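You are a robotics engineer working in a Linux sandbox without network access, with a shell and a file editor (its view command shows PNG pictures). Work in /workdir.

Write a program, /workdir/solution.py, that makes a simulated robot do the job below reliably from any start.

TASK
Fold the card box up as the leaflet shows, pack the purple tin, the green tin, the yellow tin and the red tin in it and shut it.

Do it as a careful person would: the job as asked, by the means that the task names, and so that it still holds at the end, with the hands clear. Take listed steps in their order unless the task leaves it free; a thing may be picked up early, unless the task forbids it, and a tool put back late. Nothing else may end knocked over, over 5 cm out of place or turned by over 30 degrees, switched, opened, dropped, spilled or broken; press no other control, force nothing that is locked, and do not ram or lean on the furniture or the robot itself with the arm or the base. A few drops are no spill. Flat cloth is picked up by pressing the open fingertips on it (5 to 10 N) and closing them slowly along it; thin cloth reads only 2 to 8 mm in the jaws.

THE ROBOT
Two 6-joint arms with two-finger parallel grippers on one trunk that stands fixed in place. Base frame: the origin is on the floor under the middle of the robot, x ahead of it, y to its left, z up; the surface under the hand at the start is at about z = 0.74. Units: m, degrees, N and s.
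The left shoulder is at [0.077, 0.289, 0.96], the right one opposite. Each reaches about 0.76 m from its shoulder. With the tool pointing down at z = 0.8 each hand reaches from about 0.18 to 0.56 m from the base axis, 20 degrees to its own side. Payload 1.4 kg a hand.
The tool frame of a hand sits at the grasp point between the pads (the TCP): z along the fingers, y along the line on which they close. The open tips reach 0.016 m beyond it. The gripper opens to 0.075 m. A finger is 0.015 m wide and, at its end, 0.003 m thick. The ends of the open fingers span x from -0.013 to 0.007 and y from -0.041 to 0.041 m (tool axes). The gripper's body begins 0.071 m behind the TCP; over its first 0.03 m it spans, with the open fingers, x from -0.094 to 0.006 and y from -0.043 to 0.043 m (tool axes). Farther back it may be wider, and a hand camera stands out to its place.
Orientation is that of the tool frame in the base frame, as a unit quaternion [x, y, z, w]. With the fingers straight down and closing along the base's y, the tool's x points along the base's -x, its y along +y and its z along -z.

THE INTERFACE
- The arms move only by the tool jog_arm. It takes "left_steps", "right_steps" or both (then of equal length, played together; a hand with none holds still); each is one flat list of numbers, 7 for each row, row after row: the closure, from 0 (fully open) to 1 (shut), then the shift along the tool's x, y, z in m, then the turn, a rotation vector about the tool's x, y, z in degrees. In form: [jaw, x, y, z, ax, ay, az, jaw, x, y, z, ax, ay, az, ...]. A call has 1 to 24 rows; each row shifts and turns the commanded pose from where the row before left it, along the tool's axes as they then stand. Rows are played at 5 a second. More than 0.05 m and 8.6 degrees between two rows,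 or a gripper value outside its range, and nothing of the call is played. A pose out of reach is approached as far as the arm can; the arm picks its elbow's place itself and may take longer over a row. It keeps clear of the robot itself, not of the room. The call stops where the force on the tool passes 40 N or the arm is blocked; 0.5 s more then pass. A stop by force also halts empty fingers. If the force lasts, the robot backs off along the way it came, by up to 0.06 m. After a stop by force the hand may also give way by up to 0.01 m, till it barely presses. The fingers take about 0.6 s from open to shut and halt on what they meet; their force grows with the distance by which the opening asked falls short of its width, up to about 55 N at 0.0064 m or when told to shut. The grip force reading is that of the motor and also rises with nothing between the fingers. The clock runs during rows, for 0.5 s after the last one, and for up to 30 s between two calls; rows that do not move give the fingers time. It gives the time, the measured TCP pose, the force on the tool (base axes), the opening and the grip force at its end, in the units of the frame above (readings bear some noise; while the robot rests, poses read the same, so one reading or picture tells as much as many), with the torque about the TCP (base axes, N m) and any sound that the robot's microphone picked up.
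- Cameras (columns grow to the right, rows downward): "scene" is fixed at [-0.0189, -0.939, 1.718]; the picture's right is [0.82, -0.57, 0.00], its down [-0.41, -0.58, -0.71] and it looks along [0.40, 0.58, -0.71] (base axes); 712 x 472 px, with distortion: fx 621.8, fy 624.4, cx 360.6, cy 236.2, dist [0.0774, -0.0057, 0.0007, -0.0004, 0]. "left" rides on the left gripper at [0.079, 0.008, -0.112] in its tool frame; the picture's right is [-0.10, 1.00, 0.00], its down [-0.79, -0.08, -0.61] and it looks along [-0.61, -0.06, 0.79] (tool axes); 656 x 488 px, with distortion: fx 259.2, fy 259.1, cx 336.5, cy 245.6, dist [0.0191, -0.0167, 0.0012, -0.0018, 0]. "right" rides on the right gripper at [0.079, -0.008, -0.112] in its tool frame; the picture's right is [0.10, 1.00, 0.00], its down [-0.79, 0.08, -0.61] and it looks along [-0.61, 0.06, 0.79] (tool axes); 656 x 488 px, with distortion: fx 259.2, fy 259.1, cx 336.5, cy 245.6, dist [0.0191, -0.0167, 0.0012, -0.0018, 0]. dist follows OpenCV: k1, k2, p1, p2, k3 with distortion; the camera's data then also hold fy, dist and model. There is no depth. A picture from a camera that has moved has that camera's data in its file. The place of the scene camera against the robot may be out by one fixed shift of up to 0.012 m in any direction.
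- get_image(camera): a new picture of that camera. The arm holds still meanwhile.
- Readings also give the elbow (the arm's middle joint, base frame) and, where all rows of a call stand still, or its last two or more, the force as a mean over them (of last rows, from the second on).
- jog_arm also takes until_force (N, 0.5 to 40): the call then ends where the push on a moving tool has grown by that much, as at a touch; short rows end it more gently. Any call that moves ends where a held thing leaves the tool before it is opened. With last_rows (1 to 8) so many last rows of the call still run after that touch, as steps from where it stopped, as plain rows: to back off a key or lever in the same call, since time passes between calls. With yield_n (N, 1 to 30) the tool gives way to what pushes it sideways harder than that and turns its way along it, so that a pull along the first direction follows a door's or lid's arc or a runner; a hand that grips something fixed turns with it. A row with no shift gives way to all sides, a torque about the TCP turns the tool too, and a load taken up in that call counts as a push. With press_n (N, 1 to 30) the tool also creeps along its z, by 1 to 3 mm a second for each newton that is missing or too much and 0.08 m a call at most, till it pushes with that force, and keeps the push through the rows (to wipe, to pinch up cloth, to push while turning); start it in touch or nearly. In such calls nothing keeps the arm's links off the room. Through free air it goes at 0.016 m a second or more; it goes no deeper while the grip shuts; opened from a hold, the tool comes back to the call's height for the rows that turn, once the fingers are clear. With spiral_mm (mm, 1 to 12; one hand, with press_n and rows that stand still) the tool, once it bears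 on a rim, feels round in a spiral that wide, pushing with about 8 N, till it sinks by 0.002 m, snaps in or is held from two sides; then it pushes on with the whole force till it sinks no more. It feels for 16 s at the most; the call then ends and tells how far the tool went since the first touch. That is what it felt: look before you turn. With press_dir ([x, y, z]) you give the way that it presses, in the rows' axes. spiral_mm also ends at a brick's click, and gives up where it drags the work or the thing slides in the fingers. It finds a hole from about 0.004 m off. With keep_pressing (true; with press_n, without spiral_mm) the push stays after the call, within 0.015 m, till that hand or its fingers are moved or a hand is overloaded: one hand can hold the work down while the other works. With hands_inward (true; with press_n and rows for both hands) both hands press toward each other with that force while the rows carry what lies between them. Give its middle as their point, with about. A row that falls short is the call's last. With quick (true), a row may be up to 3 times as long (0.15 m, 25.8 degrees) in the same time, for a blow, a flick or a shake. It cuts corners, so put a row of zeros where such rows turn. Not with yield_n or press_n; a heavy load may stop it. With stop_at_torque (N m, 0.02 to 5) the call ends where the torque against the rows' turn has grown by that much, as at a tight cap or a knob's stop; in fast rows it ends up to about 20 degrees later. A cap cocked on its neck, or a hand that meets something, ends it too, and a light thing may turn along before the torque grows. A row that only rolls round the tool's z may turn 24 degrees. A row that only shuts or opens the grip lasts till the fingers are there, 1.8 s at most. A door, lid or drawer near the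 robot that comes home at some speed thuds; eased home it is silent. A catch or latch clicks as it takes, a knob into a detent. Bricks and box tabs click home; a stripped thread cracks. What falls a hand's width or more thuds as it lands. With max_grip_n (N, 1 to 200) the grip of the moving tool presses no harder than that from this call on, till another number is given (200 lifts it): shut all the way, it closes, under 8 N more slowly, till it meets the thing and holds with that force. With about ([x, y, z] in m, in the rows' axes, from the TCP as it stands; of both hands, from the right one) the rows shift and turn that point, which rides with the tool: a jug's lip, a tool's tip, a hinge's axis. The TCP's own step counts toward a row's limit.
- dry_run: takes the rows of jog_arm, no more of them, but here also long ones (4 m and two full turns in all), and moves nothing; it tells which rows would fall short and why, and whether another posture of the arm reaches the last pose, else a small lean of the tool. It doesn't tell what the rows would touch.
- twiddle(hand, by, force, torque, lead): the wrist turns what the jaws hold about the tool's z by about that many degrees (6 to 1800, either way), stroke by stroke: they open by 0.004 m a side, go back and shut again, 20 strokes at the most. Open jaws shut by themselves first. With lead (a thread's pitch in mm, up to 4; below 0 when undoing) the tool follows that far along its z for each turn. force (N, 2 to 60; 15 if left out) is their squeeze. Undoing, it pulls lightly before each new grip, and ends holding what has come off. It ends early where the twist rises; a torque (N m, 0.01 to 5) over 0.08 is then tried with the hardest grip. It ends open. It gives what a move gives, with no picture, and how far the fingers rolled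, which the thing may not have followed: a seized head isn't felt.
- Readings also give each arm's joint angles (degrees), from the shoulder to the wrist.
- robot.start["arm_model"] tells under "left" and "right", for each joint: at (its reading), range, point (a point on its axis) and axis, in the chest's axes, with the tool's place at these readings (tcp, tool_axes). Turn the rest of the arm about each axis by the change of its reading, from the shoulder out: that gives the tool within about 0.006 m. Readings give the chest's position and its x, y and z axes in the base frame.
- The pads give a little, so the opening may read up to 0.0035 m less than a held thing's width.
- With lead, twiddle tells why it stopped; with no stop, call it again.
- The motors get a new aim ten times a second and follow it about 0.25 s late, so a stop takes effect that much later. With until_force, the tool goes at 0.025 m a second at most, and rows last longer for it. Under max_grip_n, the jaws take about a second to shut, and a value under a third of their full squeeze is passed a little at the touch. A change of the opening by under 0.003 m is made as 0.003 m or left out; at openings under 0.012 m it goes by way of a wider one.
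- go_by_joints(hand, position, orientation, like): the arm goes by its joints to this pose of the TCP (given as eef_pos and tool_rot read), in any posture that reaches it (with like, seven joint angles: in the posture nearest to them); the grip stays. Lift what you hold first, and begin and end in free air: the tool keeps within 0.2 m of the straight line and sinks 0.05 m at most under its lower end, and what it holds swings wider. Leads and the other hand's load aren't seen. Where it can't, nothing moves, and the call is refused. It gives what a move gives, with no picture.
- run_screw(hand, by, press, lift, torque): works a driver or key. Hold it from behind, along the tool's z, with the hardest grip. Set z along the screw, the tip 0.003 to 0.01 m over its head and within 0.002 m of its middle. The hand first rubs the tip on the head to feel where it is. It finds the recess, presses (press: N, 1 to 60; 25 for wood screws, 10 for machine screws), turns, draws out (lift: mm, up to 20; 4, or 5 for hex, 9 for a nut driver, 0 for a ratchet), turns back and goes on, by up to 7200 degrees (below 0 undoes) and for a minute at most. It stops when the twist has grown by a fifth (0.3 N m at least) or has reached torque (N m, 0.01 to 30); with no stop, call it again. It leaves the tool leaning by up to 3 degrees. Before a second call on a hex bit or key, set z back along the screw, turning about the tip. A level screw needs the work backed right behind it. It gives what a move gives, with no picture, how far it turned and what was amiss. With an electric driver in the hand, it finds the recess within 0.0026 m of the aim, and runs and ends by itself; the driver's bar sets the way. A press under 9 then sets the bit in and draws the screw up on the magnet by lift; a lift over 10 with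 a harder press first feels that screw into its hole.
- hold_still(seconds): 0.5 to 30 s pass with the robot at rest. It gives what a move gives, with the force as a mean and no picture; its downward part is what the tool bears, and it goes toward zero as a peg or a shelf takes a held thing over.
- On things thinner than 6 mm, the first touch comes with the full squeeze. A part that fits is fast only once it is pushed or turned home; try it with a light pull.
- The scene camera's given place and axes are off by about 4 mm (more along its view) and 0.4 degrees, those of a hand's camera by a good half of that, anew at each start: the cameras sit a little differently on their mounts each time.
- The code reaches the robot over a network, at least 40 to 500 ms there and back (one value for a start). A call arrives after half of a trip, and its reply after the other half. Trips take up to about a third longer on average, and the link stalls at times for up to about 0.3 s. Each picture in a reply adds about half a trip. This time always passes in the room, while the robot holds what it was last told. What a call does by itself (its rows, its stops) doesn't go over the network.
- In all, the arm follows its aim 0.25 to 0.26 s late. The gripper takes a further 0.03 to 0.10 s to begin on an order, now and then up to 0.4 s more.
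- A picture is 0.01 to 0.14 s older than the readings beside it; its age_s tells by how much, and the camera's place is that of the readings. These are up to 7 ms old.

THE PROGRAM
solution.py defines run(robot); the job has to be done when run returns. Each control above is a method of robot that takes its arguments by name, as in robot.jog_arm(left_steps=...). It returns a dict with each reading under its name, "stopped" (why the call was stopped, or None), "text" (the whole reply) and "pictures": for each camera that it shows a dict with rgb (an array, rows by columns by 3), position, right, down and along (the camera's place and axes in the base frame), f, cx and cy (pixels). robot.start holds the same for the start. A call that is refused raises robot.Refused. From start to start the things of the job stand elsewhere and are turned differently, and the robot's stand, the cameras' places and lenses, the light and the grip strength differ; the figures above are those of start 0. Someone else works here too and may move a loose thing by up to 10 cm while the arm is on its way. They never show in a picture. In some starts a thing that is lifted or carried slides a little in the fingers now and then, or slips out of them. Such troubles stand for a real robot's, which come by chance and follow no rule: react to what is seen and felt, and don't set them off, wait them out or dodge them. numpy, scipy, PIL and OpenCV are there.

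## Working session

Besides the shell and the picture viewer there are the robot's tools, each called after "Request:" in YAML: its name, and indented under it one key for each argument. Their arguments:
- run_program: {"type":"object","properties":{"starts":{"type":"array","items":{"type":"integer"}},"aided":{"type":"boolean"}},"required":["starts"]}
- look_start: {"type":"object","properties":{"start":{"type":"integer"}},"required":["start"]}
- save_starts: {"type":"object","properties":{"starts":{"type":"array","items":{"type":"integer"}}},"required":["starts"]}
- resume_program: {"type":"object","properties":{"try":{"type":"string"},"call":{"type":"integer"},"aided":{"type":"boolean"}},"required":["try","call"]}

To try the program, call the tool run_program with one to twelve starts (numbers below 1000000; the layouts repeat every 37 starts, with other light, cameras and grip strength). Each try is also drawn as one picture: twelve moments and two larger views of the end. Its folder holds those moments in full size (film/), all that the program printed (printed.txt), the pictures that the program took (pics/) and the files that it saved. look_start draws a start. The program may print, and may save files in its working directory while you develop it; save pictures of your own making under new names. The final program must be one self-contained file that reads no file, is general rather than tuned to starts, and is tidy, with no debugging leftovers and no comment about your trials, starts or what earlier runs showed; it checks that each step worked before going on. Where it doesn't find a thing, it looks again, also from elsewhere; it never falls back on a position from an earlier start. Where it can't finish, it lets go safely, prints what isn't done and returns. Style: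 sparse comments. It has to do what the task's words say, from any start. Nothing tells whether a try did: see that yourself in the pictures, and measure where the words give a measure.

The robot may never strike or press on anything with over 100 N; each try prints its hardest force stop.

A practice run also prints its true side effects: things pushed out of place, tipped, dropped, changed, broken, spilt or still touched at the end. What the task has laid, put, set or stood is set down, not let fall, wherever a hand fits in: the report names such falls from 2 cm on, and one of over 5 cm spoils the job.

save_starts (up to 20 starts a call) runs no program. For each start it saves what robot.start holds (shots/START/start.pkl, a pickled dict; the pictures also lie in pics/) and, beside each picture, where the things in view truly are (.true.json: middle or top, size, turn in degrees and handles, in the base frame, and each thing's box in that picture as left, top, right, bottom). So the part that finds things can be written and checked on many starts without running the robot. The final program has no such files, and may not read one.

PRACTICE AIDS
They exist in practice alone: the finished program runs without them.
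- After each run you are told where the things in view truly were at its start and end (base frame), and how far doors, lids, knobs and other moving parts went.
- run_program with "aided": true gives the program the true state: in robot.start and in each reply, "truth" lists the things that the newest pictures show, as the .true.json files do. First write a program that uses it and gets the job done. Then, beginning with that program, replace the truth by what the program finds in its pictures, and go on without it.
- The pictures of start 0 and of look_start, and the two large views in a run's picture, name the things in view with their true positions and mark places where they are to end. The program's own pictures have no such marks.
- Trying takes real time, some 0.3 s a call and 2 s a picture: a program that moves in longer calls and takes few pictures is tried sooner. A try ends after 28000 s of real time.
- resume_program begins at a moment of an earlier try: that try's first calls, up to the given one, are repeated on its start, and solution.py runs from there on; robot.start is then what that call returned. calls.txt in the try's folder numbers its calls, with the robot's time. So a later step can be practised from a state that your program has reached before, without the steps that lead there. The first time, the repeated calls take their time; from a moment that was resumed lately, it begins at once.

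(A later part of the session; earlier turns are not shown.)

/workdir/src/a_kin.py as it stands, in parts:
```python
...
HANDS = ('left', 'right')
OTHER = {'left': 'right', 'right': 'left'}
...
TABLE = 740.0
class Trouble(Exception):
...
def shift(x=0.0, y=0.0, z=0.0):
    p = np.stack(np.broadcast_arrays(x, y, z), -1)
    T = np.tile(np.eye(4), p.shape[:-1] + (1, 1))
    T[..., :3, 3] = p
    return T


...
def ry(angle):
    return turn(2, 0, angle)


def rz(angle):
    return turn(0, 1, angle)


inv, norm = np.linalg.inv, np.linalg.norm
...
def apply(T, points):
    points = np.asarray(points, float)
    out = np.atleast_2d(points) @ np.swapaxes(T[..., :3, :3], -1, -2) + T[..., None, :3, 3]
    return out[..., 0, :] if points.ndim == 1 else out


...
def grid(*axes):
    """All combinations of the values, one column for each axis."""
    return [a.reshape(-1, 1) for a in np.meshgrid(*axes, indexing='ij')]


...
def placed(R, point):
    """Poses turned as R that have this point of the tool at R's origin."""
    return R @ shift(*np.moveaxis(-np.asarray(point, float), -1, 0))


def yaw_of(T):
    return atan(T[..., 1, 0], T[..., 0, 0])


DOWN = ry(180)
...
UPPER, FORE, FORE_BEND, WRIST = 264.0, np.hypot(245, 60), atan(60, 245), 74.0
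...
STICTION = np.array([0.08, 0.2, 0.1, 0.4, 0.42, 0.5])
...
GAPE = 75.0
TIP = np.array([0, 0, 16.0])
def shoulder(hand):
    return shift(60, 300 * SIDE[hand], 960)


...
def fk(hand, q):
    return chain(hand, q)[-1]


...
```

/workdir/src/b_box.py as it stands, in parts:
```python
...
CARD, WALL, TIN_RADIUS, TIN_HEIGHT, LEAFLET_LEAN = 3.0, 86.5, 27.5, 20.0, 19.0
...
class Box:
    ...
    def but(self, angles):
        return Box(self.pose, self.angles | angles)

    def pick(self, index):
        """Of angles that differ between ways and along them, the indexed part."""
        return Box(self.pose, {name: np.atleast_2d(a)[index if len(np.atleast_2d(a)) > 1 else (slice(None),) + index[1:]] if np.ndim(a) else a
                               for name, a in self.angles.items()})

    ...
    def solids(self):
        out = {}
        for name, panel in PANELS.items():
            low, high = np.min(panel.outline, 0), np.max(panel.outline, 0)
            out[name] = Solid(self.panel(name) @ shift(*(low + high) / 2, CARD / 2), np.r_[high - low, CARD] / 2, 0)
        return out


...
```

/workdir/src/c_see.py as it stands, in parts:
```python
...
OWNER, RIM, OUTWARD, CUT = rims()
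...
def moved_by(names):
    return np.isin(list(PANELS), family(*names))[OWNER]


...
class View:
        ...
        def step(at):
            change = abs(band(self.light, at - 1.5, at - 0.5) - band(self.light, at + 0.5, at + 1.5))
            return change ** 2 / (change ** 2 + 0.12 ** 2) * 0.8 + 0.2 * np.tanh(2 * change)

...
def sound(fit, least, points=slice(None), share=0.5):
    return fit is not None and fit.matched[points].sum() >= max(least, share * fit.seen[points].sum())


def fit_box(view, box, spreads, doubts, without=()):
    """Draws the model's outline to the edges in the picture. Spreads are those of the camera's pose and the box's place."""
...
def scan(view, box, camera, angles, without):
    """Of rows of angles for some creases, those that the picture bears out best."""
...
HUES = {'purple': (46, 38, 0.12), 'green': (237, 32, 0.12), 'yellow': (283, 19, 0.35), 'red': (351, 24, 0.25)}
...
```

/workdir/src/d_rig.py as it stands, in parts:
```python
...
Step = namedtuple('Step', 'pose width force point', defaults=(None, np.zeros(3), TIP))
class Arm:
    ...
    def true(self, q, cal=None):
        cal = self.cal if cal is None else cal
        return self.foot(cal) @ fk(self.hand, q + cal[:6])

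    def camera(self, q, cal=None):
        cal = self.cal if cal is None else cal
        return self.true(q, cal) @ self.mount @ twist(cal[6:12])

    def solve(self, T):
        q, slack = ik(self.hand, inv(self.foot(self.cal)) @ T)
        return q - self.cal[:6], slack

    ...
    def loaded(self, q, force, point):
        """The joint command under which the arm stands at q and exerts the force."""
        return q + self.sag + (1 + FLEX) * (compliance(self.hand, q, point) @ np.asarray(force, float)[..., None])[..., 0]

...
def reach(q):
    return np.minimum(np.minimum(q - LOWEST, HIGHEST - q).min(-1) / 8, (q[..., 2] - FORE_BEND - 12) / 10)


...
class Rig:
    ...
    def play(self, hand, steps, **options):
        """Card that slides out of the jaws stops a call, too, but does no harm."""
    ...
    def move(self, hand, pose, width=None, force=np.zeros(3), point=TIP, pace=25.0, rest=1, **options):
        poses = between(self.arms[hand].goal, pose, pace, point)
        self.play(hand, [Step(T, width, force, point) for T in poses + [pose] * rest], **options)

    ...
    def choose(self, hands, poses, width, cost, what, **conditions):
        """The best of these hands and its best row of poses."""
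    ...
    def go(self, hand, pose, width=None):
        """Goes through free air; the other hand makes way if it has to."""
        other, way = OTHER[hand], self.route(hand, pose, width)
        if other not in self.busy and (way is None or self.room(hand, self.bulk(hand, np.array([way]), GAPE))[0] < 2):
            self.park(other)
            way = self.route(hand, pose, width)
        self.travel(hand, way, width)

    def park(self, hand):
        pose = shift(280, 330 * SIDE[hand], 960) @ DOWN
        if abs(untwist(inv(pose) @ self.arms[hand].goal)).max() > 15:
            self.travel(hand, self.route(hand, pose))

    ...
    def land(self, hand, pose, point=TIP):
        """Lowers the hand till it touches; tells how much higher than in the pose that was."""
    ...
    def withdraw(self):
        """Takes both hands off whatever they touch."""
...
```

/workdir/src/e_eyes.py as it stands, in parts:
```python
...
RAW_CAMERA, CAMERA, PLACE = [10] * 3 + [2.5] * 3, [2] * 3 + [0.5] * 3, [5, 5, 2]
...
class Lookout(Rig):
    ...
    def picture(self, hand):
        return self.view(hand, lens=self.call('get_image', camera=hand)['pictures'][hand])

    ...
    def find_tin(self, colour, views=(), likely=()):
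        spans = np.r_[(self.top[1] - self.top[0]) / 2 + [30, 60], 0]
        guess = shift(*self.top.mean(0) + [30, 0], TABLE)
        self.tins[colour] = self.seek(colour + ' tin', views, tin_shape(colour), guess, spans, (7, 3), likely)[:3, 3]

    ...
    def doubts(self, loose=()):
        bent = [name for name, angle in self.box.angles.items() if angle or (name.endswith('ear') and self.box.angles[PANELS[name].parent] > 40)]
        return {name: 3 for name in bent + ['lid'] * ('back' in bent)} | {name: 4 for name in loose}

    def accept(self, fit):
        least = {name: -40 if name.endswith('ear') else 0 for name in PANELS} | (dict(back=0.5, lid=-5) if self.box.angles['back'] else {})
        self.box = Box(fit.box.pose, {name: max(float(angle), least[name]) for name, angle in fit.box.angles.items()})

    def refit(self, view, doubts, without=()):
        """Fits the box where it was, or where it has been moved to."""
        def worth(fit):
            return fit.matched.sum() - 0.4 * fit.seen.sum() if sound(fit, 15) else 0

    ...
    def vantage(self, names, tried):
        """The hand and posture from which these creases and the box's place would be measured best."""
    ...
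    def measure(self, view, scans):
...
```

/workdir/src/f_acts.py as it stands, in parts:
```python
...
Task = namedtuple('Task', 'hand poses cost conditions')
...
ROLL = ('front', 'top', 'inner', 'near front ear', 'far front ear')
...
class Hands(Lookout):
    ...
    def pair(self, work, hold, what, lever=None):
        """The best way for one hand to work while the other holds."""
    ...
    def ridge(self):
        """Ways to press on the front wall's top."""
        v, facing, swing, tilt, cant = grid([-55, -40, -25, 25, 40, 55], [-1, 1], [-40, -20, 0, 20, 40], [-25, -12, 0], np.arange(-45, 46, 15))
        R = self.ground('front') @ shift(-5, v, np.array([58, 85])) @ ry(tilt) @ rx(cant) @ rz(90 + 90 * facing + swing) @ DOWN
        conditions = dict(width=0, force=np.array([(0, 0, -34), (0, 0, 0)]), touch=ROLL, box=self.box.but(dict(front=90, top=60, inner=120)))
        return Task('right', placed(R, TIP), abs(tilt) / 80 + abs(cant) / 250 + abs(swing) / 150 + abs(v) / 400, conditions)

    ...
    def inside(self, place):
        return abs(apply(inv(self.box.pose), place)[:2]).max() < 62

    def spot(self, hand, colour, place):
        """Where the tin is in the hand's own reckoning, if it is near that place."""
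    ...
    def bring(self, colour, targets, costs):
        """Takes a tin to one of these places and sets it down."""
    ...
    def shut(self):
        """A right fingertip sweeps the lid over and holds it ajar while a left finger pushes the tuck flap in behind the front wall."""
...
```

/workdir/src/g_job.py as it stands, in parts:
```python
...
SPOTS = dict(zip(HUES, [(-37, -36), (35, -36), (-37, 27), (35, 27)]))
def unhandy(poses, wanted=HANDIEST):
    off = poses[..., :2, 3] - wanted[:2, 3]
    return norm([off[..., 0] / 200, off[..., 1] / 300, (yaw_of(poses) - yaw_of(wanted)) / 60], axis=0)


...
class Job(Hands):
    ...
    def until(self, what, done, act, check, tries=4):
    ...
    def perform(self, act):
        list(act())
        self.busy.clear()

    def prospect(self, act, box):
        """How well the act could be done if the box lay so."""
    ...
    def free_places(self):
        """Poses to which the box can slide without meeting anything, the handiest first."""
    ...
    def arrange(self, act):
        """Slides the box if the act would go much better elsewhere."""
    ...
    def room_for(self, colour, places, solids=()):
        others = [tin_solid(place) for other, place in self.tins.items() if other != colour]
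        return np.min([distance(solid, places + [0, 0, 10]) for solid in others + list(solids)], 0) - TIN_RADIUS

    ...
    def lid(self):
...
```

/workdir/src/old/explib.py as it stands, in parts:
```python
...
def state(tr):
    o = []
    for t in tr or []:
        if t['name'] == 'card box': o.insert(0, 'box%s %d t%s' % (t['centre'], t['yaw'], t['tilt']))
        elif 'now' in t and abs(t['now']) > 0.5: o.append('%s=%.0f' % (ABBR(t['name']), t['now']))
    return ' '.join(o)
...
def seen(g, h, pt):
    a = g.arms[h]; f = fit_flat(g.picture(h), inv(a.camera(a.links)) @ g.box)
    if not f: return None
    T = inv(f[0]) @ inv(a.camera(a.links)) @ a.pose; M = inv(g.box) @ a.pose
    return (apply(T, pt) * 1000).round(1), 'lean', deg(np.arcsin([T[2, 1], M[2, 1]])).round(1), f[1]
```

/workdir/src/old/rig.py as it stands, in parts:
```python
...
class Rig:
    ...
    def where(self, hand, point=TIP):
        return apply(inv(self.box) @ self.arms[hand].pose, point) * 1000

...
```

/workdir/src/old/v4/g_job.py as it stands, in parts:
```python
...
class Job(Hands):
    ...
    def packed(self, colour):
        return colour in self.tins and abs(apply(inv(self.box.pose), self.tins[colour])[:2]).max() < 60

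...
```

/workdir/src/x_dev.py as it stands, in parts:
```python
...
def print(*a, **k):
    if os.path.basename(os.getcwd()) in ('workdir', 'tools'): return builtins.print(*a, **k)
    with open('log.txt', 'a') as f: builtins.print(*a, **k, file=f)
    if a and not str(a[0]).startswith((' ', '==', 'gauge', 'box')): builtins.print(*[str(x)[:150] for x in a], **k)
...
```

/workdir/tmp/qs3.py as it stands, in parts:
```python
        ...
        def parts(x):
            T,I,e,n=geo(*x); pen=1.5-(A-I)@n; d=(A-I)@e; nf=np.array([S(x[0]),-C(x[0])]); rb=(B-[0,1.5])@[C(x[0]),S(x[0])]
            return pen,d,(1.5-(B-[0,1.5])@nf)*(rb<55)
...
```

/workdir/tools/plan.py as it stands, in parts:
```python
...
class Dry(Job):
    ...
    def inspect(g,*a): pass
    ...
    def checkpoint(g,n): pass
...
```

```bash
cd /workdir && tools/e <<'E'
sub('a', """LOWEST = np.array([-148, -88, 2, -88, -88, -118])
HIGHEST = np.array([148, 118, 175, 88, 88, 118])""", """# A nearly straight elbow would turn small torques into large forces.
LOWEST = np.array([-147, -87, FORE_BEND + 18, -87, -87, -117])
HIGHEST = np.array([147, 117, 174, 87, 87, 117])""")
sub('d', """        q = self.solve(step.pose)[0]
        self.way""", """        q = self.solve(step.pose)[0]
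        q = np.clip(q + max(LOWEST[2] - q[2], 0) * np.array([0, -0.5, 1, -0.5, 0, 0]), LOWEST, HIGHEST)
        self.way""")
sub('d', "target = fk(self.hand, self.loaded(q, step.force, step.point) + 0.7 * self.way * STICTION)", "target = fk(self.hand, np.clip(self.loaded(q, step.force, step.point) + 0.7 * self.way * STICTION, LOWEST, HIGHEST))")
sub('d', "    return np.minimum(np.minimum(q - LOWEST, HIGHEST - q).min(-1) / 8, (q[..., 2] - FORE_BEND - 12) / 10)", "    return np.minimum(q - LOWEST, HIGHEST - q).min(-1) / 7")
sub('d', "        score = np.minimum(np.min([reach(q), reach(pushed), np.minimum(slack / 10, 1.5)], (0, 2)), 0.1 + reach(above))",
 """        slack = slack - (0 if force is None else 0.35 * norm(force, axis=-1))
        score = np.minimum(np.min([reach(q), reach(pushed), np.minimum(slack / 12, 1.5)], (0, 2)), 0.1 + reach(above))""")

# inspection
cut('e', "    def inspect(self, *scans):", "    def measure(", '''    def inspect(self, *scans):
        """Measures the box's place and some creases. Each scan gives rows of angles that these might have."""
        names, tried, fits = [name for angles in scans for name in angles], [], []

        def alike(a, b, angle):
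            return offset(a.pose, b.pose) < 12 and all(abs(a.angles[name] - b.angles[name]) < angle for name in names)

        for _ in range(6):
            hand, q = self.vantage(names, tried)
            tried.append(self.arms[hand].camera(q)[:3, 3])
            try:
                self.go(hand, self.arms[hand].true(q))
            except Trouble:
                self.withdraw()
                continue
            view = self.picture(hand)
            fit = self.measure(view, scans)
            self.record('inspect', hand, view, fit, scans)  #d
            if sound(fit, 30) and all(sound(fit, 6, moved_by(angles), 0.4) for angles in scans):
                # What is faint or unlooked for has to be seen twice.
                plain = all(sound(fit, 6, moved_by(angles), 0.62) for angles in scans) and alike(fit.box, self.box, 13)
                agreeing = [earlier for earlier in fits if alike(fit.box, earlier.box, 7)]
                if plain or agreeing:
                    return self.accept(fit)
                fits.append(fit)
        if not fits:
            raise Trouble('could not make out the box')
        self.accept(max(fits, key=worth))

''')
sub('e', """        def worth(fit):
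            return fit.matched.sum() - 0.4 * fit.seen.sum() if sound(fit, 15) else 0

""", "")
sub('e', """class Lookout(Rig):""", '''def worth(fit):
    return fit.matched.sum() - 0.4 * fit.seen.sum() if sound(fit, 15) else 0


def offset(A, B):
    """How far the blank's outline lies apart in these two poses."""
    return norm(apply(A, RIM) - apply(B, RIM), axis=1).mean()


class Lookout(Rig):''')
sub('e', "if norm(apply(inv(self.box.pose) @ fit.box.pose, RIM) - RIM, axis=1).mean() > 14:", "if offset(self.box.pose, fit.box.pose) > 14:")
cut('e', "        fit = self.refit(view, steady, names)", None, '''        fit, expected = self.refit(view, steady, names), fit_box(view, self.box, CAMERA + PLACE, self.doubts(names))
        if not sound(fit, 20):
            return expected
        box = fit.box
        for i, angles in enumerate(scans):
            box = box.but(scan(view, box, fit.camera, angles, [name for later in scans[i + 1:] for name in later]))
        fit = fit_box(view, box, CAMERA + PLACE, self.doubts(names))
        return expected if worth(expected) > 1.15 * worth(fit) + 4 else fit
''')

# acts
sub('f', "max_grip_n=(12.3 if lean < 14 else 9.3) + n % 2 * 0.3)", "max_grip_n=np.interp(lean, (12, 27), (11.7, 9.3)) + n % 2 * 0.3)")
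sub('f', """        i, press = self.pair(Task(hand, shift(z=np.array([0, 55])) @ poses[:, -1:], cost, dict(width=15, touch=ROLL + ('base',), box=box.pick((0, [-1])))), self.ridge(), 'press the tabs home')
""", """        pressing = dict(width=15, force=-np.array([(0, 0, 12), (0, 0, 22), (0, 0, 0)]), touch=ROLL + ('base',), box=box.pick((0, [-1])))
        i, press = self.pair(Task(hand, shift(z=np.array([0, 42, 58])) @ poses[:, -1:], cost, pressing), self.ridge(), 'press the tabs home')
""")
cut('f', "    def bring(self, colour, targets, costs):", "    def shut(self):", '''    def bring(self, colour, targets, costs):
        """Takes a tin to one of these places and sets it down."""
        place = self.tins.pop(colour)
        target, roll, tilt, spin = grid(range(len(targets)), np.arange(-180, 180, 15), np.r_[-45, -36:37:12], np.arange(-90, 91, 30))
        taking = np.array([1, 1, 0, 0])
        spots = np.where(taking[:, None], place, targets[target]) + [(0, 0, z) for z in (0, LIFT, LIFT, 0)]
        poses = shift(*np.moveaxis(spots, -1, 0)) @ placed(rz(yaw_of(self.box.pose) + roll + spin * taking) @ shift(z=9) @ ry(tilt) @ DOWN, TIP)
        cost, gape = abs(tilt) / 80 + abs(spin) / 400 + costs[target], 66 if self.inside(place) else GAPE
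        try:
            hand, i = self.choose(HANDS, poses, np.where(taking, gape, 62), cost, f'move the {colour} tin', rise=0)
        finally:
            self.tins[colour] = place
        start, above, _, end = poses[i]
        yield
        self.park(OTHER[hand])
        print('  roll', roll[i], 'tilt', tilt[i], 'spin', spin[i], 'to', apply(inv(self.box.pose), targets[target[i, 0]]).round())  #d
        self.go(hand, shift(z=-13) @ above, gape)
        del self.tins[colour]
        start = shift(*(self.spot(hand, colour, place) - place)) @ start
        self.move(hand, start, pace=10, rest=3)
        self.play(hand, [Step(start, 0)] * 7, max_grip_n=25)
        self.set_down(hand, [end, end, start])
        self.tins[colour] = self.spot(hand, colour, targets[target[i, 0]])

    def set_down(self, hand, poses):
        """Stands the held tin at the first of these poses that works out, or else on what is under it."""
        arm = self.arms[hand]

        def lift():
            self.move(hand, shift(z=max(TABLE + 9 + LIFT - apply(arm.goal, TIP)[2], 0)) @ arm.goal, pace=15, rest=2)

        def holding():
            return abs(arm.width - 2 * TIN_RADIUS) < 4.5

        self.laden.add(hand)
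        for pose in poses:
            with suppress(Trouble):
                if holding():
                    lift()
                    self.go(hand, shift(z=LIFT) @ pose)
                    print('  held w %.1f' % arm.width, self.state(hand))  #d
                if holding():
                    self.land(hand, pose)
                break
        else:
            with suppress(Trouble):
                self.move(hand, shift(z=TABLE + 7 - apply(arm.goal, TIP)[2]) @ arm.goal, pace=8, until_force=8)
        self.laden.discard(hand)
        if not holding():
            raise Trouble('the tin is not in the fingers')
        self.play(hand, [Step(arm.goal, 62)] * 4, max_grip_n=200)
        lift()

''')
sub('f', "HOLD_GAPE = 50.0", "HOLD_GAPE, LIFT = 50.0, 68.0")

# job
sub('g', "SPOTS = dict(zip(HUES, [(-37, -36), (35, -36), (-37, 27), (35, 27)]))", "SPOTS = [(-37, -36, CARD), (35, -36, CARD), (-37, 27, CARD), (35, 27, CARD)]")
cut('g', "    def until(", "    def perform(", '''    def until(self, what, done, act, check, tries=4, detour=None):
        self.doing, self.setbacks = what, 0
        for _ in range(tries):
            if done():
                return
            print('==', what)  #d
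            try:
                self.arrange(act)
                hard = detour and self.prospect(act, self.box) < -0.3
                self.perform(max(act, detour, key=partial(self.prospect, box=self.box)) if hard else act)
            except Trouble as trouble:
                print(f'{what}: {trouble}')
                self.setbacks += 1
                if not isinstance(trouble, Unreachable):
                    self.withdraw()
            check()
            self.checkpoint(what)  #d
        if not done():
            raise Trouble('it did not work out')

''')
sub('g', "            return -np.inf\n", "            return -3\n")
sub('g', "            return min(self.merits)\n", "            return max(min(self.merits), -2.5)\n")
cut('g', "        poses, best, slide = self.free_places()", "        print('  arrange", '''        poses, best, slide = self.free_places(), here + 0.25 - 0.6 * unhandy(self.box.pose), None
        for count in range(60):
            if len(poses) == 0 or best > 0.5 - 0.6 * unhandy(poses[0]) - 0.01 * count and count > 12 * (best < 0):
                break
            pose, poses = poses[0], poses[unhandy(poses, poses[0]) > 0.14]
            value = min(self.prospect(act, Box(pose, self.box.angles)), 0.5) - 0.6 * unhandy(pose)
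            if value > best:
                slides = [partial(self.carry, wall, pose) for wall in walls]
                merits = {option: self.prospect(option, self.box) for option in slides}
                if max(merits.values()) > 0:
                    best, slide = value, max(merits, key=merits.get)
''')
sub('g', " - 0.01 * count and count > 12 * (best < 0):", " - 0.01 * count:")
sub('g', "print('  arrange %.2f -> %.2f' % (here, best),", "print('  arrange %.2f -> %.2f' % (here, best), count,")
sub('g', "            if self.box.angles[name] < 8:", "            if self.box.angles[name] < 10:")
cut('g', "    def pack(self, colour):", "    def lid(self):", '''    def free_spots(self, but=None):
        others = [place for colour, place in self.tins.items() if colour != but]
        return [spot for spot in apply(self.box.pose, SPOTS) if cdist([spot], others).min() > 48]

    def pack(self, colour):
        x, y = (a[:, 0] for a in grid(np.arange(-49, 50, 4), np.arange(-48, 41, 3)))
        places = apply(self.box.pose, np.c_[x, y, 0 * x + CARD])
        costs = cdist(self.free_spots(colour) or apply(self.box.pose, SPOTS), places) / 40 + np.clip(5 - self.room_for(colour, places), 0, None) / 5
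        return self.bring(colour, places[costs.argmin(1)], costs.min(1) / 10 + 0.15 * np.arange(len(costs)))

    def fetch(self, colour):
        """Stands a tin that is hard to reach on a part of the table from where it can be packed."""
        x, y = (a[:, 0] for a in grid(np.arange(self.top[0, 0] + 45, self.top[1, 0] - 40, 35), self.top[1, 1] - np.arange(45, 320, 35)))
        places, real = np.c_[x, y, 0 * x + TABLE], self.tins[colour]
        room = self.room_for(colour, places, [self.fixtures['leaflet'], *self.box.solids().values()])
        costs = np.maximum(abs(norm((places - shoulder('left')[:3, 3])[:, :2], axis=1) - 390) - 90, 0) / 200 + np.clip(50 - room, 0, None) / 100
        costs += 20 * ((room < 15) | (norm(places - self.box.pose[:3, 3], axis=1) < 120) | (norm(places - real, axis=1) < 40))
        for i in np.argsort(costs)[:16]:
            self.tins[colour] = places[i]
            costs[i] += max(0.5 - self.prospect(partial(self.pack, colour), self.box), 0) - 50
        self.tins[colour], best = real, np.argsort(costs)[:6]
        return self.bring(colour, places[best], costs[best] + 50)

    def tin(self, colour):
        first = self.tins[colour]

        def check():
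            if colour not in self.tins:
                self.find_tin(colour, likely=[first, self.box.pose[:3, 3], *self.free_spots()[:1]])

        def done():
            """A tin that has come down out of place may stay there if it leaves room for the others."""
            left = sum(not self.inside(place) for place in self.tins.values())
            return self.inside(self.tins[colour]) and (len(self.free_spots()) >= left or self.setbacks > 2)

        self.until(f'pack the {colour} tin', done, partial(self.pack, colour), check, 7, partial(self.fetch, colour))

''')
sub('x', "    parts['reach'] = np.minimum(slack, np.minimum(q, pushed)[..., 2] - FORE_BEND - 12) / 10", "    parts['reach'] = (slack - (0 if force is None else 0.35 * norm(force, axis=-1))) / 12")
sub('x', "HIGHEST - np.maximum(q, pushed))[..., j] / 8", "HIGHEST - np.maximum(q, pushed))[..., j] / 7")
E
grep -n 'LOWEST\|HIGHEST' src/*.py | cut -c1-120; cat tools/lib.py; sed -n 1,256p src/c_see.py
```

```text
src/a_kin.py:126:LOWEST = np.array([-147, -87, FORE_BEND + 18, -87, -87, -117])
src/a_kin.py:127:HIGHEST = np.array([147, 117, 174, 87, 87, 117])
src/d_rig.py:70:        q = np.clip(q + max(LOWEST[2] - q[2], 0) * np.array([0, -0.5, 1, -0.5, 0, 0]), LOWEST, HIGHEST)
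src/d_rig.py:73:        target = fk(self.hand, np.clip(self.loaded(q, step.force, step.point) + 0.7 * self.way * STICTIO
src/d_rig.py:91:    return np.minimum(q - LOWEST, HIGHEST - q).min(-1) / 7
src/x_dev.py:103:    parts = {'j%d' % (j + 1): np.minimum(np.minimum(q, pushed) - LOWEST, HIGHEST - np.maximum(q, pushed
import sys; sys.path.insert(0,'/workdir/tools')
import glob, pickle, time
from dev import loadpic, truth, boxpose
from montage import montage
for _f in sorted(glob.glob('/workdir/src/[a-x]_*.py')): exec(compile(open(_f).read(),_f,'exec'))
def startdata(s):
    st=pickle.load(open(f'/workdir/shots/{s}/start.pkl','rb')); c,a=boxpose(truth(s))
    return st, shift(c[0]*1000,c[1]*1000,TABLE)@rz(np.degrees(a))
def startview(st,cam):
    B={h:balls(h,ik(h,tool_pose(st,h))[0],75) for h in HANDS}; o=[cam,OTHER[cam]] if cam in HANDS else HANDS
    return View(st['pictures'][cam],camera_pose(st['pictures'][cam]),np.vstack([B[h] for h in o]))
def draw(view,box=None,camera=None,text='',scale=1):
    im=view.lens['rgb'][:,:,::-1].copy(); im[np.isnan(view.free)]//=2; im[np.isnan(view.free),0]+=50
    im=cv2.resize(im,None,fx=scale,fy=scale,interpolation=cv2.INTER_CUBIC)
    if box is not None:
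        o=view.outline(box,view.pose if camera is None else camera)
        for p,op in zip(o.pixels[o.seen],o.open[o.seen]): cv2.circle(im,tuple(((p+.5)*scale*16-8).astype(int)),20,(0,255,0) if op else (255,255,0),-1,cv2.LINE_AA,4)
    cv2.putText(im,text,(3,18),0,0.6,(0,255,255),2); return im


def within(outline, points):
    corners = np.array(outline, float)
    out = (np.roll(corners, -1, 0) - corners)[:, ::-1] * [1, -1]
    return (points[..., :2] @ out.T < (corners * out).sum(1)).all(-1)


def rims():
    """Points along each panel's outline, the way out of the panel at them, and whether the card is cut there or creased."""
    rows = []
    for index, (name, panel) in enumerate(PANELS.items()):
        corners = np.array(panel.outline, float)
        joined = [other.outline for key, other in PANELS.items() if other.parent == name or key == panel.parent]
        for a, b in zip(corners, np.roll(corners, -1, 0)):
            count, out = int(norm(b - a) / 8), (b - a)[::-1] * [1, -1] / norm(b - a)
            for point in a + np.outer(np.arange(count) + 0.5, b - a) / max(count, 1):
                tab = name == 'inner' and out[1] > 0.9 and 31 < abs(point[0]) < 64
                rows.append((index, *point + [0, 2.8 * tab], CARD / 2, *out, 0, not any(within(other, point + 2 * out) for other in joined)))
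    rows = np.array(rows)
    return rows[:, 0].astype(int), rows[:, 1:4], rows[:, 4:7], rows[:, 7] > 0


OWNER, RIM, OUTWARD, CUT = rims()
# Of each rim point, in the picture: the edge of the broad face, the way out, the cut's width, what lies behind it, how squarely it is seen.
Outline = namedtuple('Outline', 'pixels normals cut seen on_table slant')
Fit = namedtuple('Fit', 'box camera covariance seen matched')


def moved_by(names):
    return np.isin(list(PANELS), family(*names))[OWNER]


def unit(v):
    return v / (norm(v, axis=-1, keepdims=True) + 1e-9)


def panel_poses(box, camera):
    return inv(camera)[..., None, :, :] @ np.stack(np.broadcast_arrays(*map(box.panel, PANELS)), -3)


def rim_points(panels):
    """In the camera's frame: the rim points, the way out, and the normal of the inner face."""
    x, y, z, origin = np.moveaxis(panels[..., OWNER, :3, :], -1, 0)
    return origin + x * RIM[:, :1] + y * RIM[:, 1:2] + z * RIM[:, 2:], x * OUTWARD[:, :1] + y * OUTWARD[:, 1:2], z


def first_hit(panels, ends):
    """How far along the ray to each rim point another panel comes, and which."""
    shares = []
    for index, (T, panel) in enumerate(zip(np.moveaxis(inv(panels), -3, 0), PANELS.values())):
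        eye, rays = T[..., None, :3, 3], ends @ np.swapaxes(T[..., :3, :3], -1, -2)
        share = (CARD / 2 - eye[..., 2]) / (rays[..., 2] + 1e-9)
        inside = within(panel.outline, eye + share[..., None] * rays)
        shares.append(np.where(inside & (share > 0) & (OWNER != index), share, np.inf))
    return np.min(shares, 0), np.argmin(shares, 0)


class View:
    """What a camera sees from a pose, past the balls that stand for the arms."""

    def __init__(self, lens, pose, centres, top=None):
        self.lens, self.pose, self.top = lens, pose, top
        rows, columns = lens['rgb'].shape[:2]
        u, v = np.meshgrid((np.arange(2, columns, 4) - lens['cx']) / lens['f'], (np.arange(2, rows, 4) - lens['cy']) / lens['f'])
        centres = apply(inv(pose), centres)
        ratio = np.resize(REAL * (RADII + np.where(abs(RADII - 13) < 2, 10, 3.5)), len(centres)) / norm(centres, axis=1)
        hidden = unit(np.dstack([u, v, np.ones_like(u)])) @ unit(centres[ratio < 0.9]).T > np.sqrt(1 - ratio[ratio < 0.9] ** 2)
        self.free = np.where(cv2.resize(hidden.any(-1).astype(np.uint8), (columns, rows)), np.nan, 1).astype(np.float32)

    @cached_property
    def logs(self):
        return np.log(cv2.GaussianBlur(self.lens['rgb'].astype(np.float32), (0, 0), 0.7) + 8) * self.free[..., None]

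    @cached_property
    def warmth(self):
        """Tells card from table in any light."""
        return self.logs[..., 0] - self.logs[..., 2]

    @cached_property
    def light(self):
        return self.logs.mean(-1)

    def project(self, points):
        x, y = np.moveaxis(points[..., :2] / np.maximum(points[..., 2:], 1), -1, 0)
        k1, k2, p1, p2, k3 = self.lens['dist']
        r2 = np.minimum(x * x + y * y, 3.0)
        gain = 1 + r2 * (k1 + r2 * (k2 + r2 * k3))
        u, v = x * gain + 2 * p1 * x * y + p2 * (r2 + 2 * x * x), y * gain + p1 * (r2 + 2 * y * y) + 2 * p2 * x * y
        return np.stack([self.lens['f'] * u + self.lens['cx'], self.lens['fy'] * v + self.lens['cy']], -1)

    def outline(self, box, camera):
        panels = panel_poses(box, camera)
        points, out, up = rim_points(panels)
        inner = (points * up).sum(-1) < 0
        near = np.where(inner[..., None], up, -up) * CARD / 2
        pixels = self.project(points + near)
        normals = unit(self.project(points + near + np.cross(up, out)) - pixels)[..., ::-1] * [1, -1]
        normals *= np.sign(((self.project(points + near + out) - pixels) * normals).sum(-1, keepdims=True))
        cut = np.maximum(((self.project(points - near) - pixels) * normals).sum(-1), 0)
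        depth = norm(points, axis=-1)
        covered = first_hit(panels, points + near - out)[0] < 1
        share, behind = first_hit(panels, points + 3 * out)
        alike = abs((np.take_along_axis(panels[..., :3, 2], behind[..., None], -2) * up).sum(-1)) > 0.9
        merged = ((share - 1) * depth < 6) & (alike | inner | ((share - 1) * depth < -6))
        seen = ~covered & ~merged & (points[..., 2] > 40) & np.isfinite(read(self.free, pixels))
        on_table = np.isinf(share)
        if self.top is not None:
            rays = (points + 5 * out) @ camera[:3, :3].T
            spots = camera[:2, 3] + rays[..., :2] * (TABLE - camera[2, 3]) / np.minimum(rays[..., 2:], -1e-3)
            on_table &= ((spots > self.top[0]) & (spots < self.top[1])).all(-1)
        return Outline(pixels, normals, cut, seen, on_table, abs((points * up).sum(-1)) / depth)

    def strength(self, outline, offsets):
        """How much the picture looks like the card's edge, at these offsets across the outline. Not a number where hidden."""
        pixels, normals, cut, _, on_table, _ = (part[outline.seen] for part in outline)
        along_edge = normals[:, None, None, ::-1] * [1, -1] * np.array([-4.5, -1.5, 1.5, 4.5])[:, None]

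        def band(image, *distances, gather=np.mean):
            spots = [pixels[:, None] + normals[:, None] * (offsets + np.reshape(d, (-1, 1)))[..., None] for d in distances]
            return np.mean([gather(read(image, spot[:, :, None] + along_edge), -1) for spot in spots], 0)

        def step(at):
            change = abs(band(self.light, at - 1.5, at - 0.5) - band(self.light, at + 0.5, at + 1.5))
            return change ** 2 / (change ** 2 + 0.12 ** 2) * 0.8 + 0.2 * np.tanh(2 * change)

        inside, outside = band(self.warmth, -3, -1), band(self.warmth, cut + 1, cut + 3)
        beside = np.minimum(band(self.light, -2), band(self.light, cut + 2) + 0.3 * on_table[:, None])
        dark = np.clip((beside - band(self.light, 0.35 * cut, 0.65 * cut, gather=np.min) - 0.04) / 0.35, -0.3, 1.2)
        share = np.clip(cut * np.broadcast_to(CUT, outline.seen.shape)[outline.seen] / 2 - 0.4, 0, 0.75)[:, None]
        shade = (1 - share) * (step(0) + step(cut)) / 2 + share * dark
        return np.where(on_table[:, None], 0.4 * shade + 0.6 * np.clip((inside - outside) / 0.55, -0.5, 1), 0.8 * shade)


def read(image, pixels):
    flat = np.resize(pixels.astype(np.float32), (pixels.size // 2048 + 1, 1024, 2))
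    values = cv2.remap(image, flat, None, cv2.INTER_LINEAR, borderValue=(np.nan,) * 4)
    return values.reshape(-1, *image.shape[2:])[:pixels.size // 2].reshape(pixels.shape[:-1] + image.shape[2:])


def varied(box, camera, names, z):
    """The box and the camera with changes: of the camera's pose, of the box's place, of the named angles."""
    turned = Rotation.from_rotvec(z[..., 3:6], degrees=True).as_matrix()
    error = shift(*z.T[:3])
    error[..., :3, :3] = turned
    pose = box.pose @ shift(z[..., 6], z[..., 7]) @ rz(z[..., 8])
    return Box(pose, box.angles | {name: box.angles[name] + z[..., 9 + i] for i, name in enumerate(names)}), camera @ error


def slopes(view, box, camera, names, z, outline):
    """How far each point of the outline moves across it with each change."""
    points = rim_points(panel_poses(*varied(box, camera, names, z + 0.01 * np.eye(len(z) + 1, len(z)))))[0]
    pixels = view.project(points[:, outline.seen])
    return ((pixels[:-1] - pixels[-1]) * outline.normals[outline.seen]).sum(-1).T / 0.01


def sound(fit, least, points=slice(None), share=0.5):
    return fit is not None and fit.matched[points].sum() >= max(least, share * fit.seen[points].sum())


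def fit_box(view, box, spreads, doubts, without=()):
    """Draws the model's outline to the edges in the picture. Spreads are those of the camera's pose and the box's place."""
    names = list(doubts)
    spread = np.r_[spreads, list(doubts.values())] + 1e-3
    z, used = np.zeros(len(spread)), ~moved_by(without)
    for scale in (1, 0.6, 0.35, 0.2, 0.1, 0.04, 0, 0):
        outline = view.outline(*varied(box, view.pose, names, z))
        outline = outline._replace(seen=outline.seen & used)
        if outline.seen.sum() < 12:
            return None
        J = slopes(view, box, view.pose, names, z, outline)
        doubt = np.minimum(np.hypot(scale * norm(J * spread, axis=1), 1.2), 20)
        offsets = np.linspace(-2, 2, 33) * doubt[:, None]
        strength = view.strength(outline, offsets)
        hidden = np.isnan(strength[:, 16])
        best = np.argmax(np.nan_to_num(strength) * np.exp(-(offsets / doubt[:, None]) ** 2 / 8), 1)[:, None]
        found, strength = (np.take_along_axis(a, best, 1)[:, 0] for a in (offsets, np.nan_to_num(strength)))
        change = np.zeros(len(z))
        for _ in range(4):
            miss = (found - J @ change) / doubt
            weight = np.clip(strength - 0.15, 0, 1) / (1 + miss ** 2) ** 2 / doubt ** 2 * ~hidden
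            H = J.T @ (J * weight[:, None]) + np.diag(spread ** -2)
            change = np.linalg.solve(H, J.T @ (weight * found) - z / spread ** 2)
        z += change
    covariance = inv(H)
    seen, matched = np.zeros((2, len(RIM)), bool)
    seen[outline.seen], matched[outline.seen] = ~hidden, (strength > 0.3) & (abs(miss) < 1.2)
    return Fit(*varied(box, view.pose, names, z), covariance, seen, matched)


def scan(view, box, camera, angles, without):
    """Of rows of angles for some creases, those that the picture bears out best."""
    outline = view.outline(box.but(angles), camera)
    outline = outline._replace(seen=outline.seen & ~moved_by(without))
    strength = view.strength(outline, np.array([[-1.2, 0, 1.2]])).max(1)
    evidence = np.zeros(outline.seen.shape)
    evidence[outline.seen] = np.nan_to_num(strength - np.where(outline.on_table[outline.seen], 0.35, 0.22))
    # All edges of a panel that is seen edge on fall on one line.
    best = np.argmax(np.where(evidence > 0, np.clip(outline.slant / 0.12, 0.35, 1), 1) * evidence @ np.where(CUT, 1, 0.3))
    return {name: row[best] for name, row in angles.items()}


# A shape to look for: points on its outline, the way out at them, and a tone that is higher inside than outside.
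Shape = namedtuple('Shape', 'points outward tone')
# Each tin's hue, how far it may be off, and the least saturation.
HUES = {'purple': (46, 38, 0.12), 'green': (237, 32, 0.12), 'yellow': (283, 19, 0.35), 'red': (351, 24, 0.25)}


def straight(a, b, outward, count):
    return np.linspace(a, b, count), np.tile(outward, (count, 1))


def box_shape(box, view):
    points, outward, _ = rim_points(panel_poses(box, box.pose))
    panels, V = panel_poses(box, view.pose), inv(view.pose) @ box.pose
    on_rim = np.isinf(first_hit(panels, apply(V, points + 4 * outward))[0]) & (first_hit(panels, apply(V, points - outward))[0] > 1)
    return Shape(points[on_rim][::2], outward[on_rim][::2], lambda logs: (logs[..., 0] - logs[..., 2]) / 0.45)


def leaflet_shape():
    edges = [straight([0, -205, 0], [0, 205, 0], [0, 0, -1], 40)] + [straight([0, 210 * s, 10], [0, 210 * s, 120], [0, s, 0], 12) for s in (-1, 1)]
    return Shape(*(apply(ry(LEAFLET_LEAN), np.vstack(part)) for part in zip(*edges)), lambda logs: logs.mean(-1) / 0.5)


def edge_shape(half):
    return Shape(*straight([0, -half, 0], [0, half, 0], [1, 0, 0], 40), lambda logs: (logs[..., 2] - logs[..., 0]) / 0.6)


def tin_shape(colour):
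    def tone(logs):
        hue, leeway, least = HUES[colour]
        logs = cv2.GaussianBlur(logs, (0, 0), 1)
        red, blue = logs[..., 0] - logs[..., 1] - 0.04, logs[..., 2] - logs[..., 1] + 0.07
        off = abs((atan(blue, red) - hue + 180) % 360 - 180)
        likeness = np.clip(np.minimum((leeway - off) / 7, (np.hypot(red, blue) - least) / 0.15), 0, 1)
        return cv2.morphologyEx(np.nan_to_num(likeness), cv2.MORPH_CLOSE, np.ones((5, 5), np.uint8)) + 0 * likeness

    around = np.arange(0, 360, 15)
    outward = np.c_[cos(around), sin(around), 0 * around]
    return Shape(TIN_RADIUS * outward + [0, 0, TIN_HEIGHT - 3], outward, tone)


def locate(views, shape, guess, spans, steps=(10, 3)):
    """Searches so far along x and y and in turn from a guess, in ever finer steps. Gives the best pose and its score."""
    tones = [shape.tone(view.logs) for view in views]
    for step in steps:
        sizes = np.array([step, step, step / 3])
        x, y, turned = (a[:, 0] for a in grid(*(np.arange(-n, n + 1) * size for n, size in zip(np.ceil(spans / sizes), sizes))))
        poses, scores = shift(x, y) @ guess @ rz(turned), []
        for view, tone in zip(views, tones):
            parts = np.array_split(inv(view.pose) @ poses, 1 + len(poses) * len(shape.points) // 100000)
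            pairs = ([read(tone, view.project(apply(part, shape.points + s * max(step, 3.5) * shape.outward))) for s in (-1, 1)] for part in parts)
            scores.append(np.concatenate([np.nansum(np.clip(a - b, -0.3, 1) - 0.3, 1) for a, b in pairs]))
        scores = norm(np.maximum(scores, 0), axis=0) + 0.01 * np.sum(scores, 0)
        guess, spans = poses[np.argmax(scores)], np.minimum(spans, 1.5 * sizes)
    return guess, scores.max() / len(shape.points)
```

```bash
cd /workdir && cat tools/fits.py; cat tools/see.py
```

```text
"""python3 tools/fits.py RUNGLOB [kind]: redo saved fits, list errors against truth."""
exec(open('/workdir/tools/see.py').read().split("if __name__")[0])
n=bad=0
for f in sorted(sum([glob.glob('/workdir/runs/%s/see_*.pkl'%r) for r in sys.argv[1].split(',')],[])):
    g,v,d=load(f)
    if d['kind']!=(sys.argv[2] if len(sys.argv)>2 else 'inspect') or not d['ta']: continue
    if d['kind']=='inspect': g.box.angles.update({k:a for k,a in d['ta'].items() if k in PANELS and g.box.angles[k] and not any(k in s for s in d['scans'])})
    fit=redo(g,v,d); n+=1; name=f.split('/')[-2]+' '+f[-8:-4]
    if fit is None: builtins.print(name,'none'); bad+=1; continue
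    names=[k for s in d['scans'] or () for k in s]; D=inv(fit.box.pose)@d['gauge']@d['tbox']
    err={k:fit.box.angles[k]-d['ta'][k] for k in names if k in d['fresh']}
    ok=sound(fit,30) and all(sound(fit,6,moved_by(a)) for a in d['scans'] or ())
    if not ok or max([0]+[abs(e) for e in err.values()])>3 or norm(D[:2,3])>7 and 'box' in d['fresh']:
        bad+=1; builtins.print(name,'ok' if ok else 'REJ','%d/%d'%(fit.matched.sum(),fit.seen.sum()),*['%d/%d'%(fit.matched[moved_by(a)].sum(),fit.seen[moved_by(a)].sum()) for a in d['scans'] or ()],D[:2,3].round(),{k:(round(fit.box.angles[k]),round(d['ta'][k])) for k in err})
builtins.print(n,'fits',bad,'listed')
"""Replays saved looks. load(path) -> (job-like, view, data)."""
exec(open('/workdir/tools/lib.py').read())
def load(path):
    d=pickle.load(open(path,'rb')); v=View.__new__(View); v.lens=dict(d['lens'],rgb=cv2.imdecode(d['jpg'],1)); v.pose=d['pose']; v.top=d['top']
    h,w=v.lens['rgb'].shape[:2]; v.free=np.where(np.unpackbits(d['free'])[:h*w].reshape(h,w),1,np.nan).astype(np.float32)
    g=Job.__new__(Job); g.box=Box(*d['box']); g.top=d['top']; return g,v,d
def show(v,fit,text='',scale=1,box=None):
    im=v.lens['rgb'][:,:,::-1].copy(); im=(255*(im/np.percentile(im,99.5)).clip(0,1)**0.8).astype(np.uint8); im[np.isnan(v.free),0]//=2
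    im=cv2.resize(im,None,fx=scale,fy=scale,interpolation=cv2.INTER_CUBIC)
    if fit is not None:
        o=v.outline(box or fit.box,fit.camera)
        for p,m in zip(o.pixels[o.seen],fit.matched[o.seen]): cv2.circle(im,tuple(((p+.5)*scale*16-8).astype(int)),20,(0,255,0) if m else (0,0,255),-1,cv2.LINE_AA,4)
    cv2.putText(im,text,(3,18),0,0.6,(0,255,255),2); return im
def redo(g,v,d):
    return g.measure(v,d['scans']) if d['kind']=='inspect' else fit_box(v,g.box,CAMERA+PLACE,g.doubts())
if __name__=='__main__':
    ims=[]
    for a in sys.argv[2:]:
        g,v,d=load(glob.glob('/workdir/runs/%s/see_%04d.pkl'%(sys.argv[1],int(a)))[0]); ims.append(show(v,redo(g,v,d) if d['kind']!='tin' else None,a))
    ims+=[ims[0]*0]*(len(ims)%2); cv2.imwrite('/workdir/tmp/m.png',np.vstack([np.hstack(ims[i:i+2]) for i in range(0,len(ims),2)]))
```

```bash
cd /workdir && export OMP_NUM_THREADS=1; python3 tools/fits.py '100_*,097_*' | cut -c1-170; python3 tools/see.py 100_start3 80 161 462 664
```

```text
097_start24 0260 ok 132/171 26/29 [-3. -2.] {'inner': (42, 34)}
097_start24 0287 ok 131/187 12/23 [-1.  3.] {'near front ear': (73, 77)}
097_start24 0486 ok 113/131 18/23 [-4. -0.] {'far back ear': (85, 81)}
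097_start24 0572 ok 198/233 20/21 [-1. -1.] {'near wing': (14, 18)}
097_start24 0720 ok 226/265 22/22 [-2. -1.] {'tuck': (58, 61)}
097_start34 0150 ok 155/176 43/44 [-3. -0.] {'near side': (15, 19), 'near front ear': (1, 0), 'near back ear': (0, 0)}
097_start34 0217 ok 144/203 23/32 [ 1. -7.] {'inner': (16, 8)}
097_start34 0440 ok 156/182 13/23 [-2. -1.] {'near back ear': (77, 80)}
097_start34 0600 REJ 173/216 5/21 [-0.  1.] {'near wing': (35, 0)}
097_start9 0251 ok 145/171 26/31 [0. 1.] {'inner': (49, 53)}
097_start9 0340 REJ 79/145 34/94 [  2. -15.] {'front': (37, 32), 'top': (22, 0), 'inner': (87, 50)}
097_start9 0342 ok 171/203 42/57 [-1. -1.] {'front': (30, 32), 'top': (10, 0), 'inner': (40, 49)}
097_start9 0387 REJ 38/146 10/64 [-1.  7.] {'front': (30, 51), 'top': (11, 1), 'inner': (42, 65)}
097_start9 0390 ok 148/182 42/59 [-1.  1.] {'front': (48, 51), 'top': (16, 1), 'inner': (64, 65)}
097_start9 0626 ok 182/222 21/21 [-1.  2.] {'near wing': (15, 19)}
097_start9 0938 ok 118/134 66/66 [2. 2.] {'lid': (90, 94), 'tuck': (87, 86)}
100_start12 0101 ok 85/131 38/42 [-8.  0.] {'far side': (15, 19), 'far front ear': (-3, 0), 'far back ear': (1, 0)}
100_start12 0254 ok 148/168 27/29 [ 3. -2.] {'inner': (49, 43)}
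100_start12 0291 ok 110/137 7/11 [ 2. -1.] {'near front ear': (45, 88)}
100_start12 0302 ok 188/225 [-2. -8.] {}
100_start12 0426 ok 164/190 [ 3. -7.] {}
100_start12 0453 ok 112/148 19/23 [ 4. -6.] {'near back ear': (83, 87)}
100_start12 0553 ok 236/278 [-1. -8.] {}
100_start12 0575 ok 184/213 18/19 [1. 1.] {'near wing': (17, 22)}
100_start12 0653 ok 103/108 21/21 [-6. -4.] {'far wing': (96, 100)}
100_start12 0673 ok 165/197 13/16 [-7.  0.] {'tuck': (21, 19)}
100_start3 0080 ok 153/177 24/44 [-1. -1.] {'near side': (33, 12), 'near front ear': (2, 0), 'near back ear': (-2, 0)}
100_start3 0161 ok 80/108 28/44 [-9. -3.] {'far side': (38, 10), 'far front ear': (0, 0), 'far back ear': (0, 0)}
100_start3 0462 ok 93/140 49/87 [-2. 18.] {'front': (83, 90), 'top': (89, 93), 'inner': (86, 86)}
100_start3 0613 ok 238/275 21/21 [-1. -0.] {'near wing': (15, 18)}
100_start3 0664 ok 144/178 14/21 [-1. -0.] {'far wing': (41, 15)}
100_start3 0696 ok 97/106 21/21 [-1. -1.] {'far wing': (11, 16)}
100_start3 0749 ok 162/174 13/13 [-1.  2.] {'tuck': (14, 19)}
100_start34 0271 ok 122/137 20/21 [1. 2.] {'inner': (52, 42)}
100_start34 0273 ok 144/167 26/30 [1. 3.] {'inner': (46, 42)}
100_start34 0300 ok 117/146 13/23 [2. 4.] {'near front ear': (80, 84)}
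100_start34 0565 ok 201/232 20/20 [-3.  1.] {'near wing': (14, 19)}
100_start34 0625 ok 166/197 21/21 [-3. -0.] {'far wing': (22, 18)}
100_start34 0675 ok 182/216 18/21 [-2.  1.] {'far wing': (91, 97)}
100_start34 0698 ok 218/266 22/26 [-4.  2.] {'tuck': (10, 16)}
100_start34 0886 ok 88/107 36/36 [-1.  2.] {'lid': (91, 95), 'tuck': (87, 85)}
190 fits 41 listed
```

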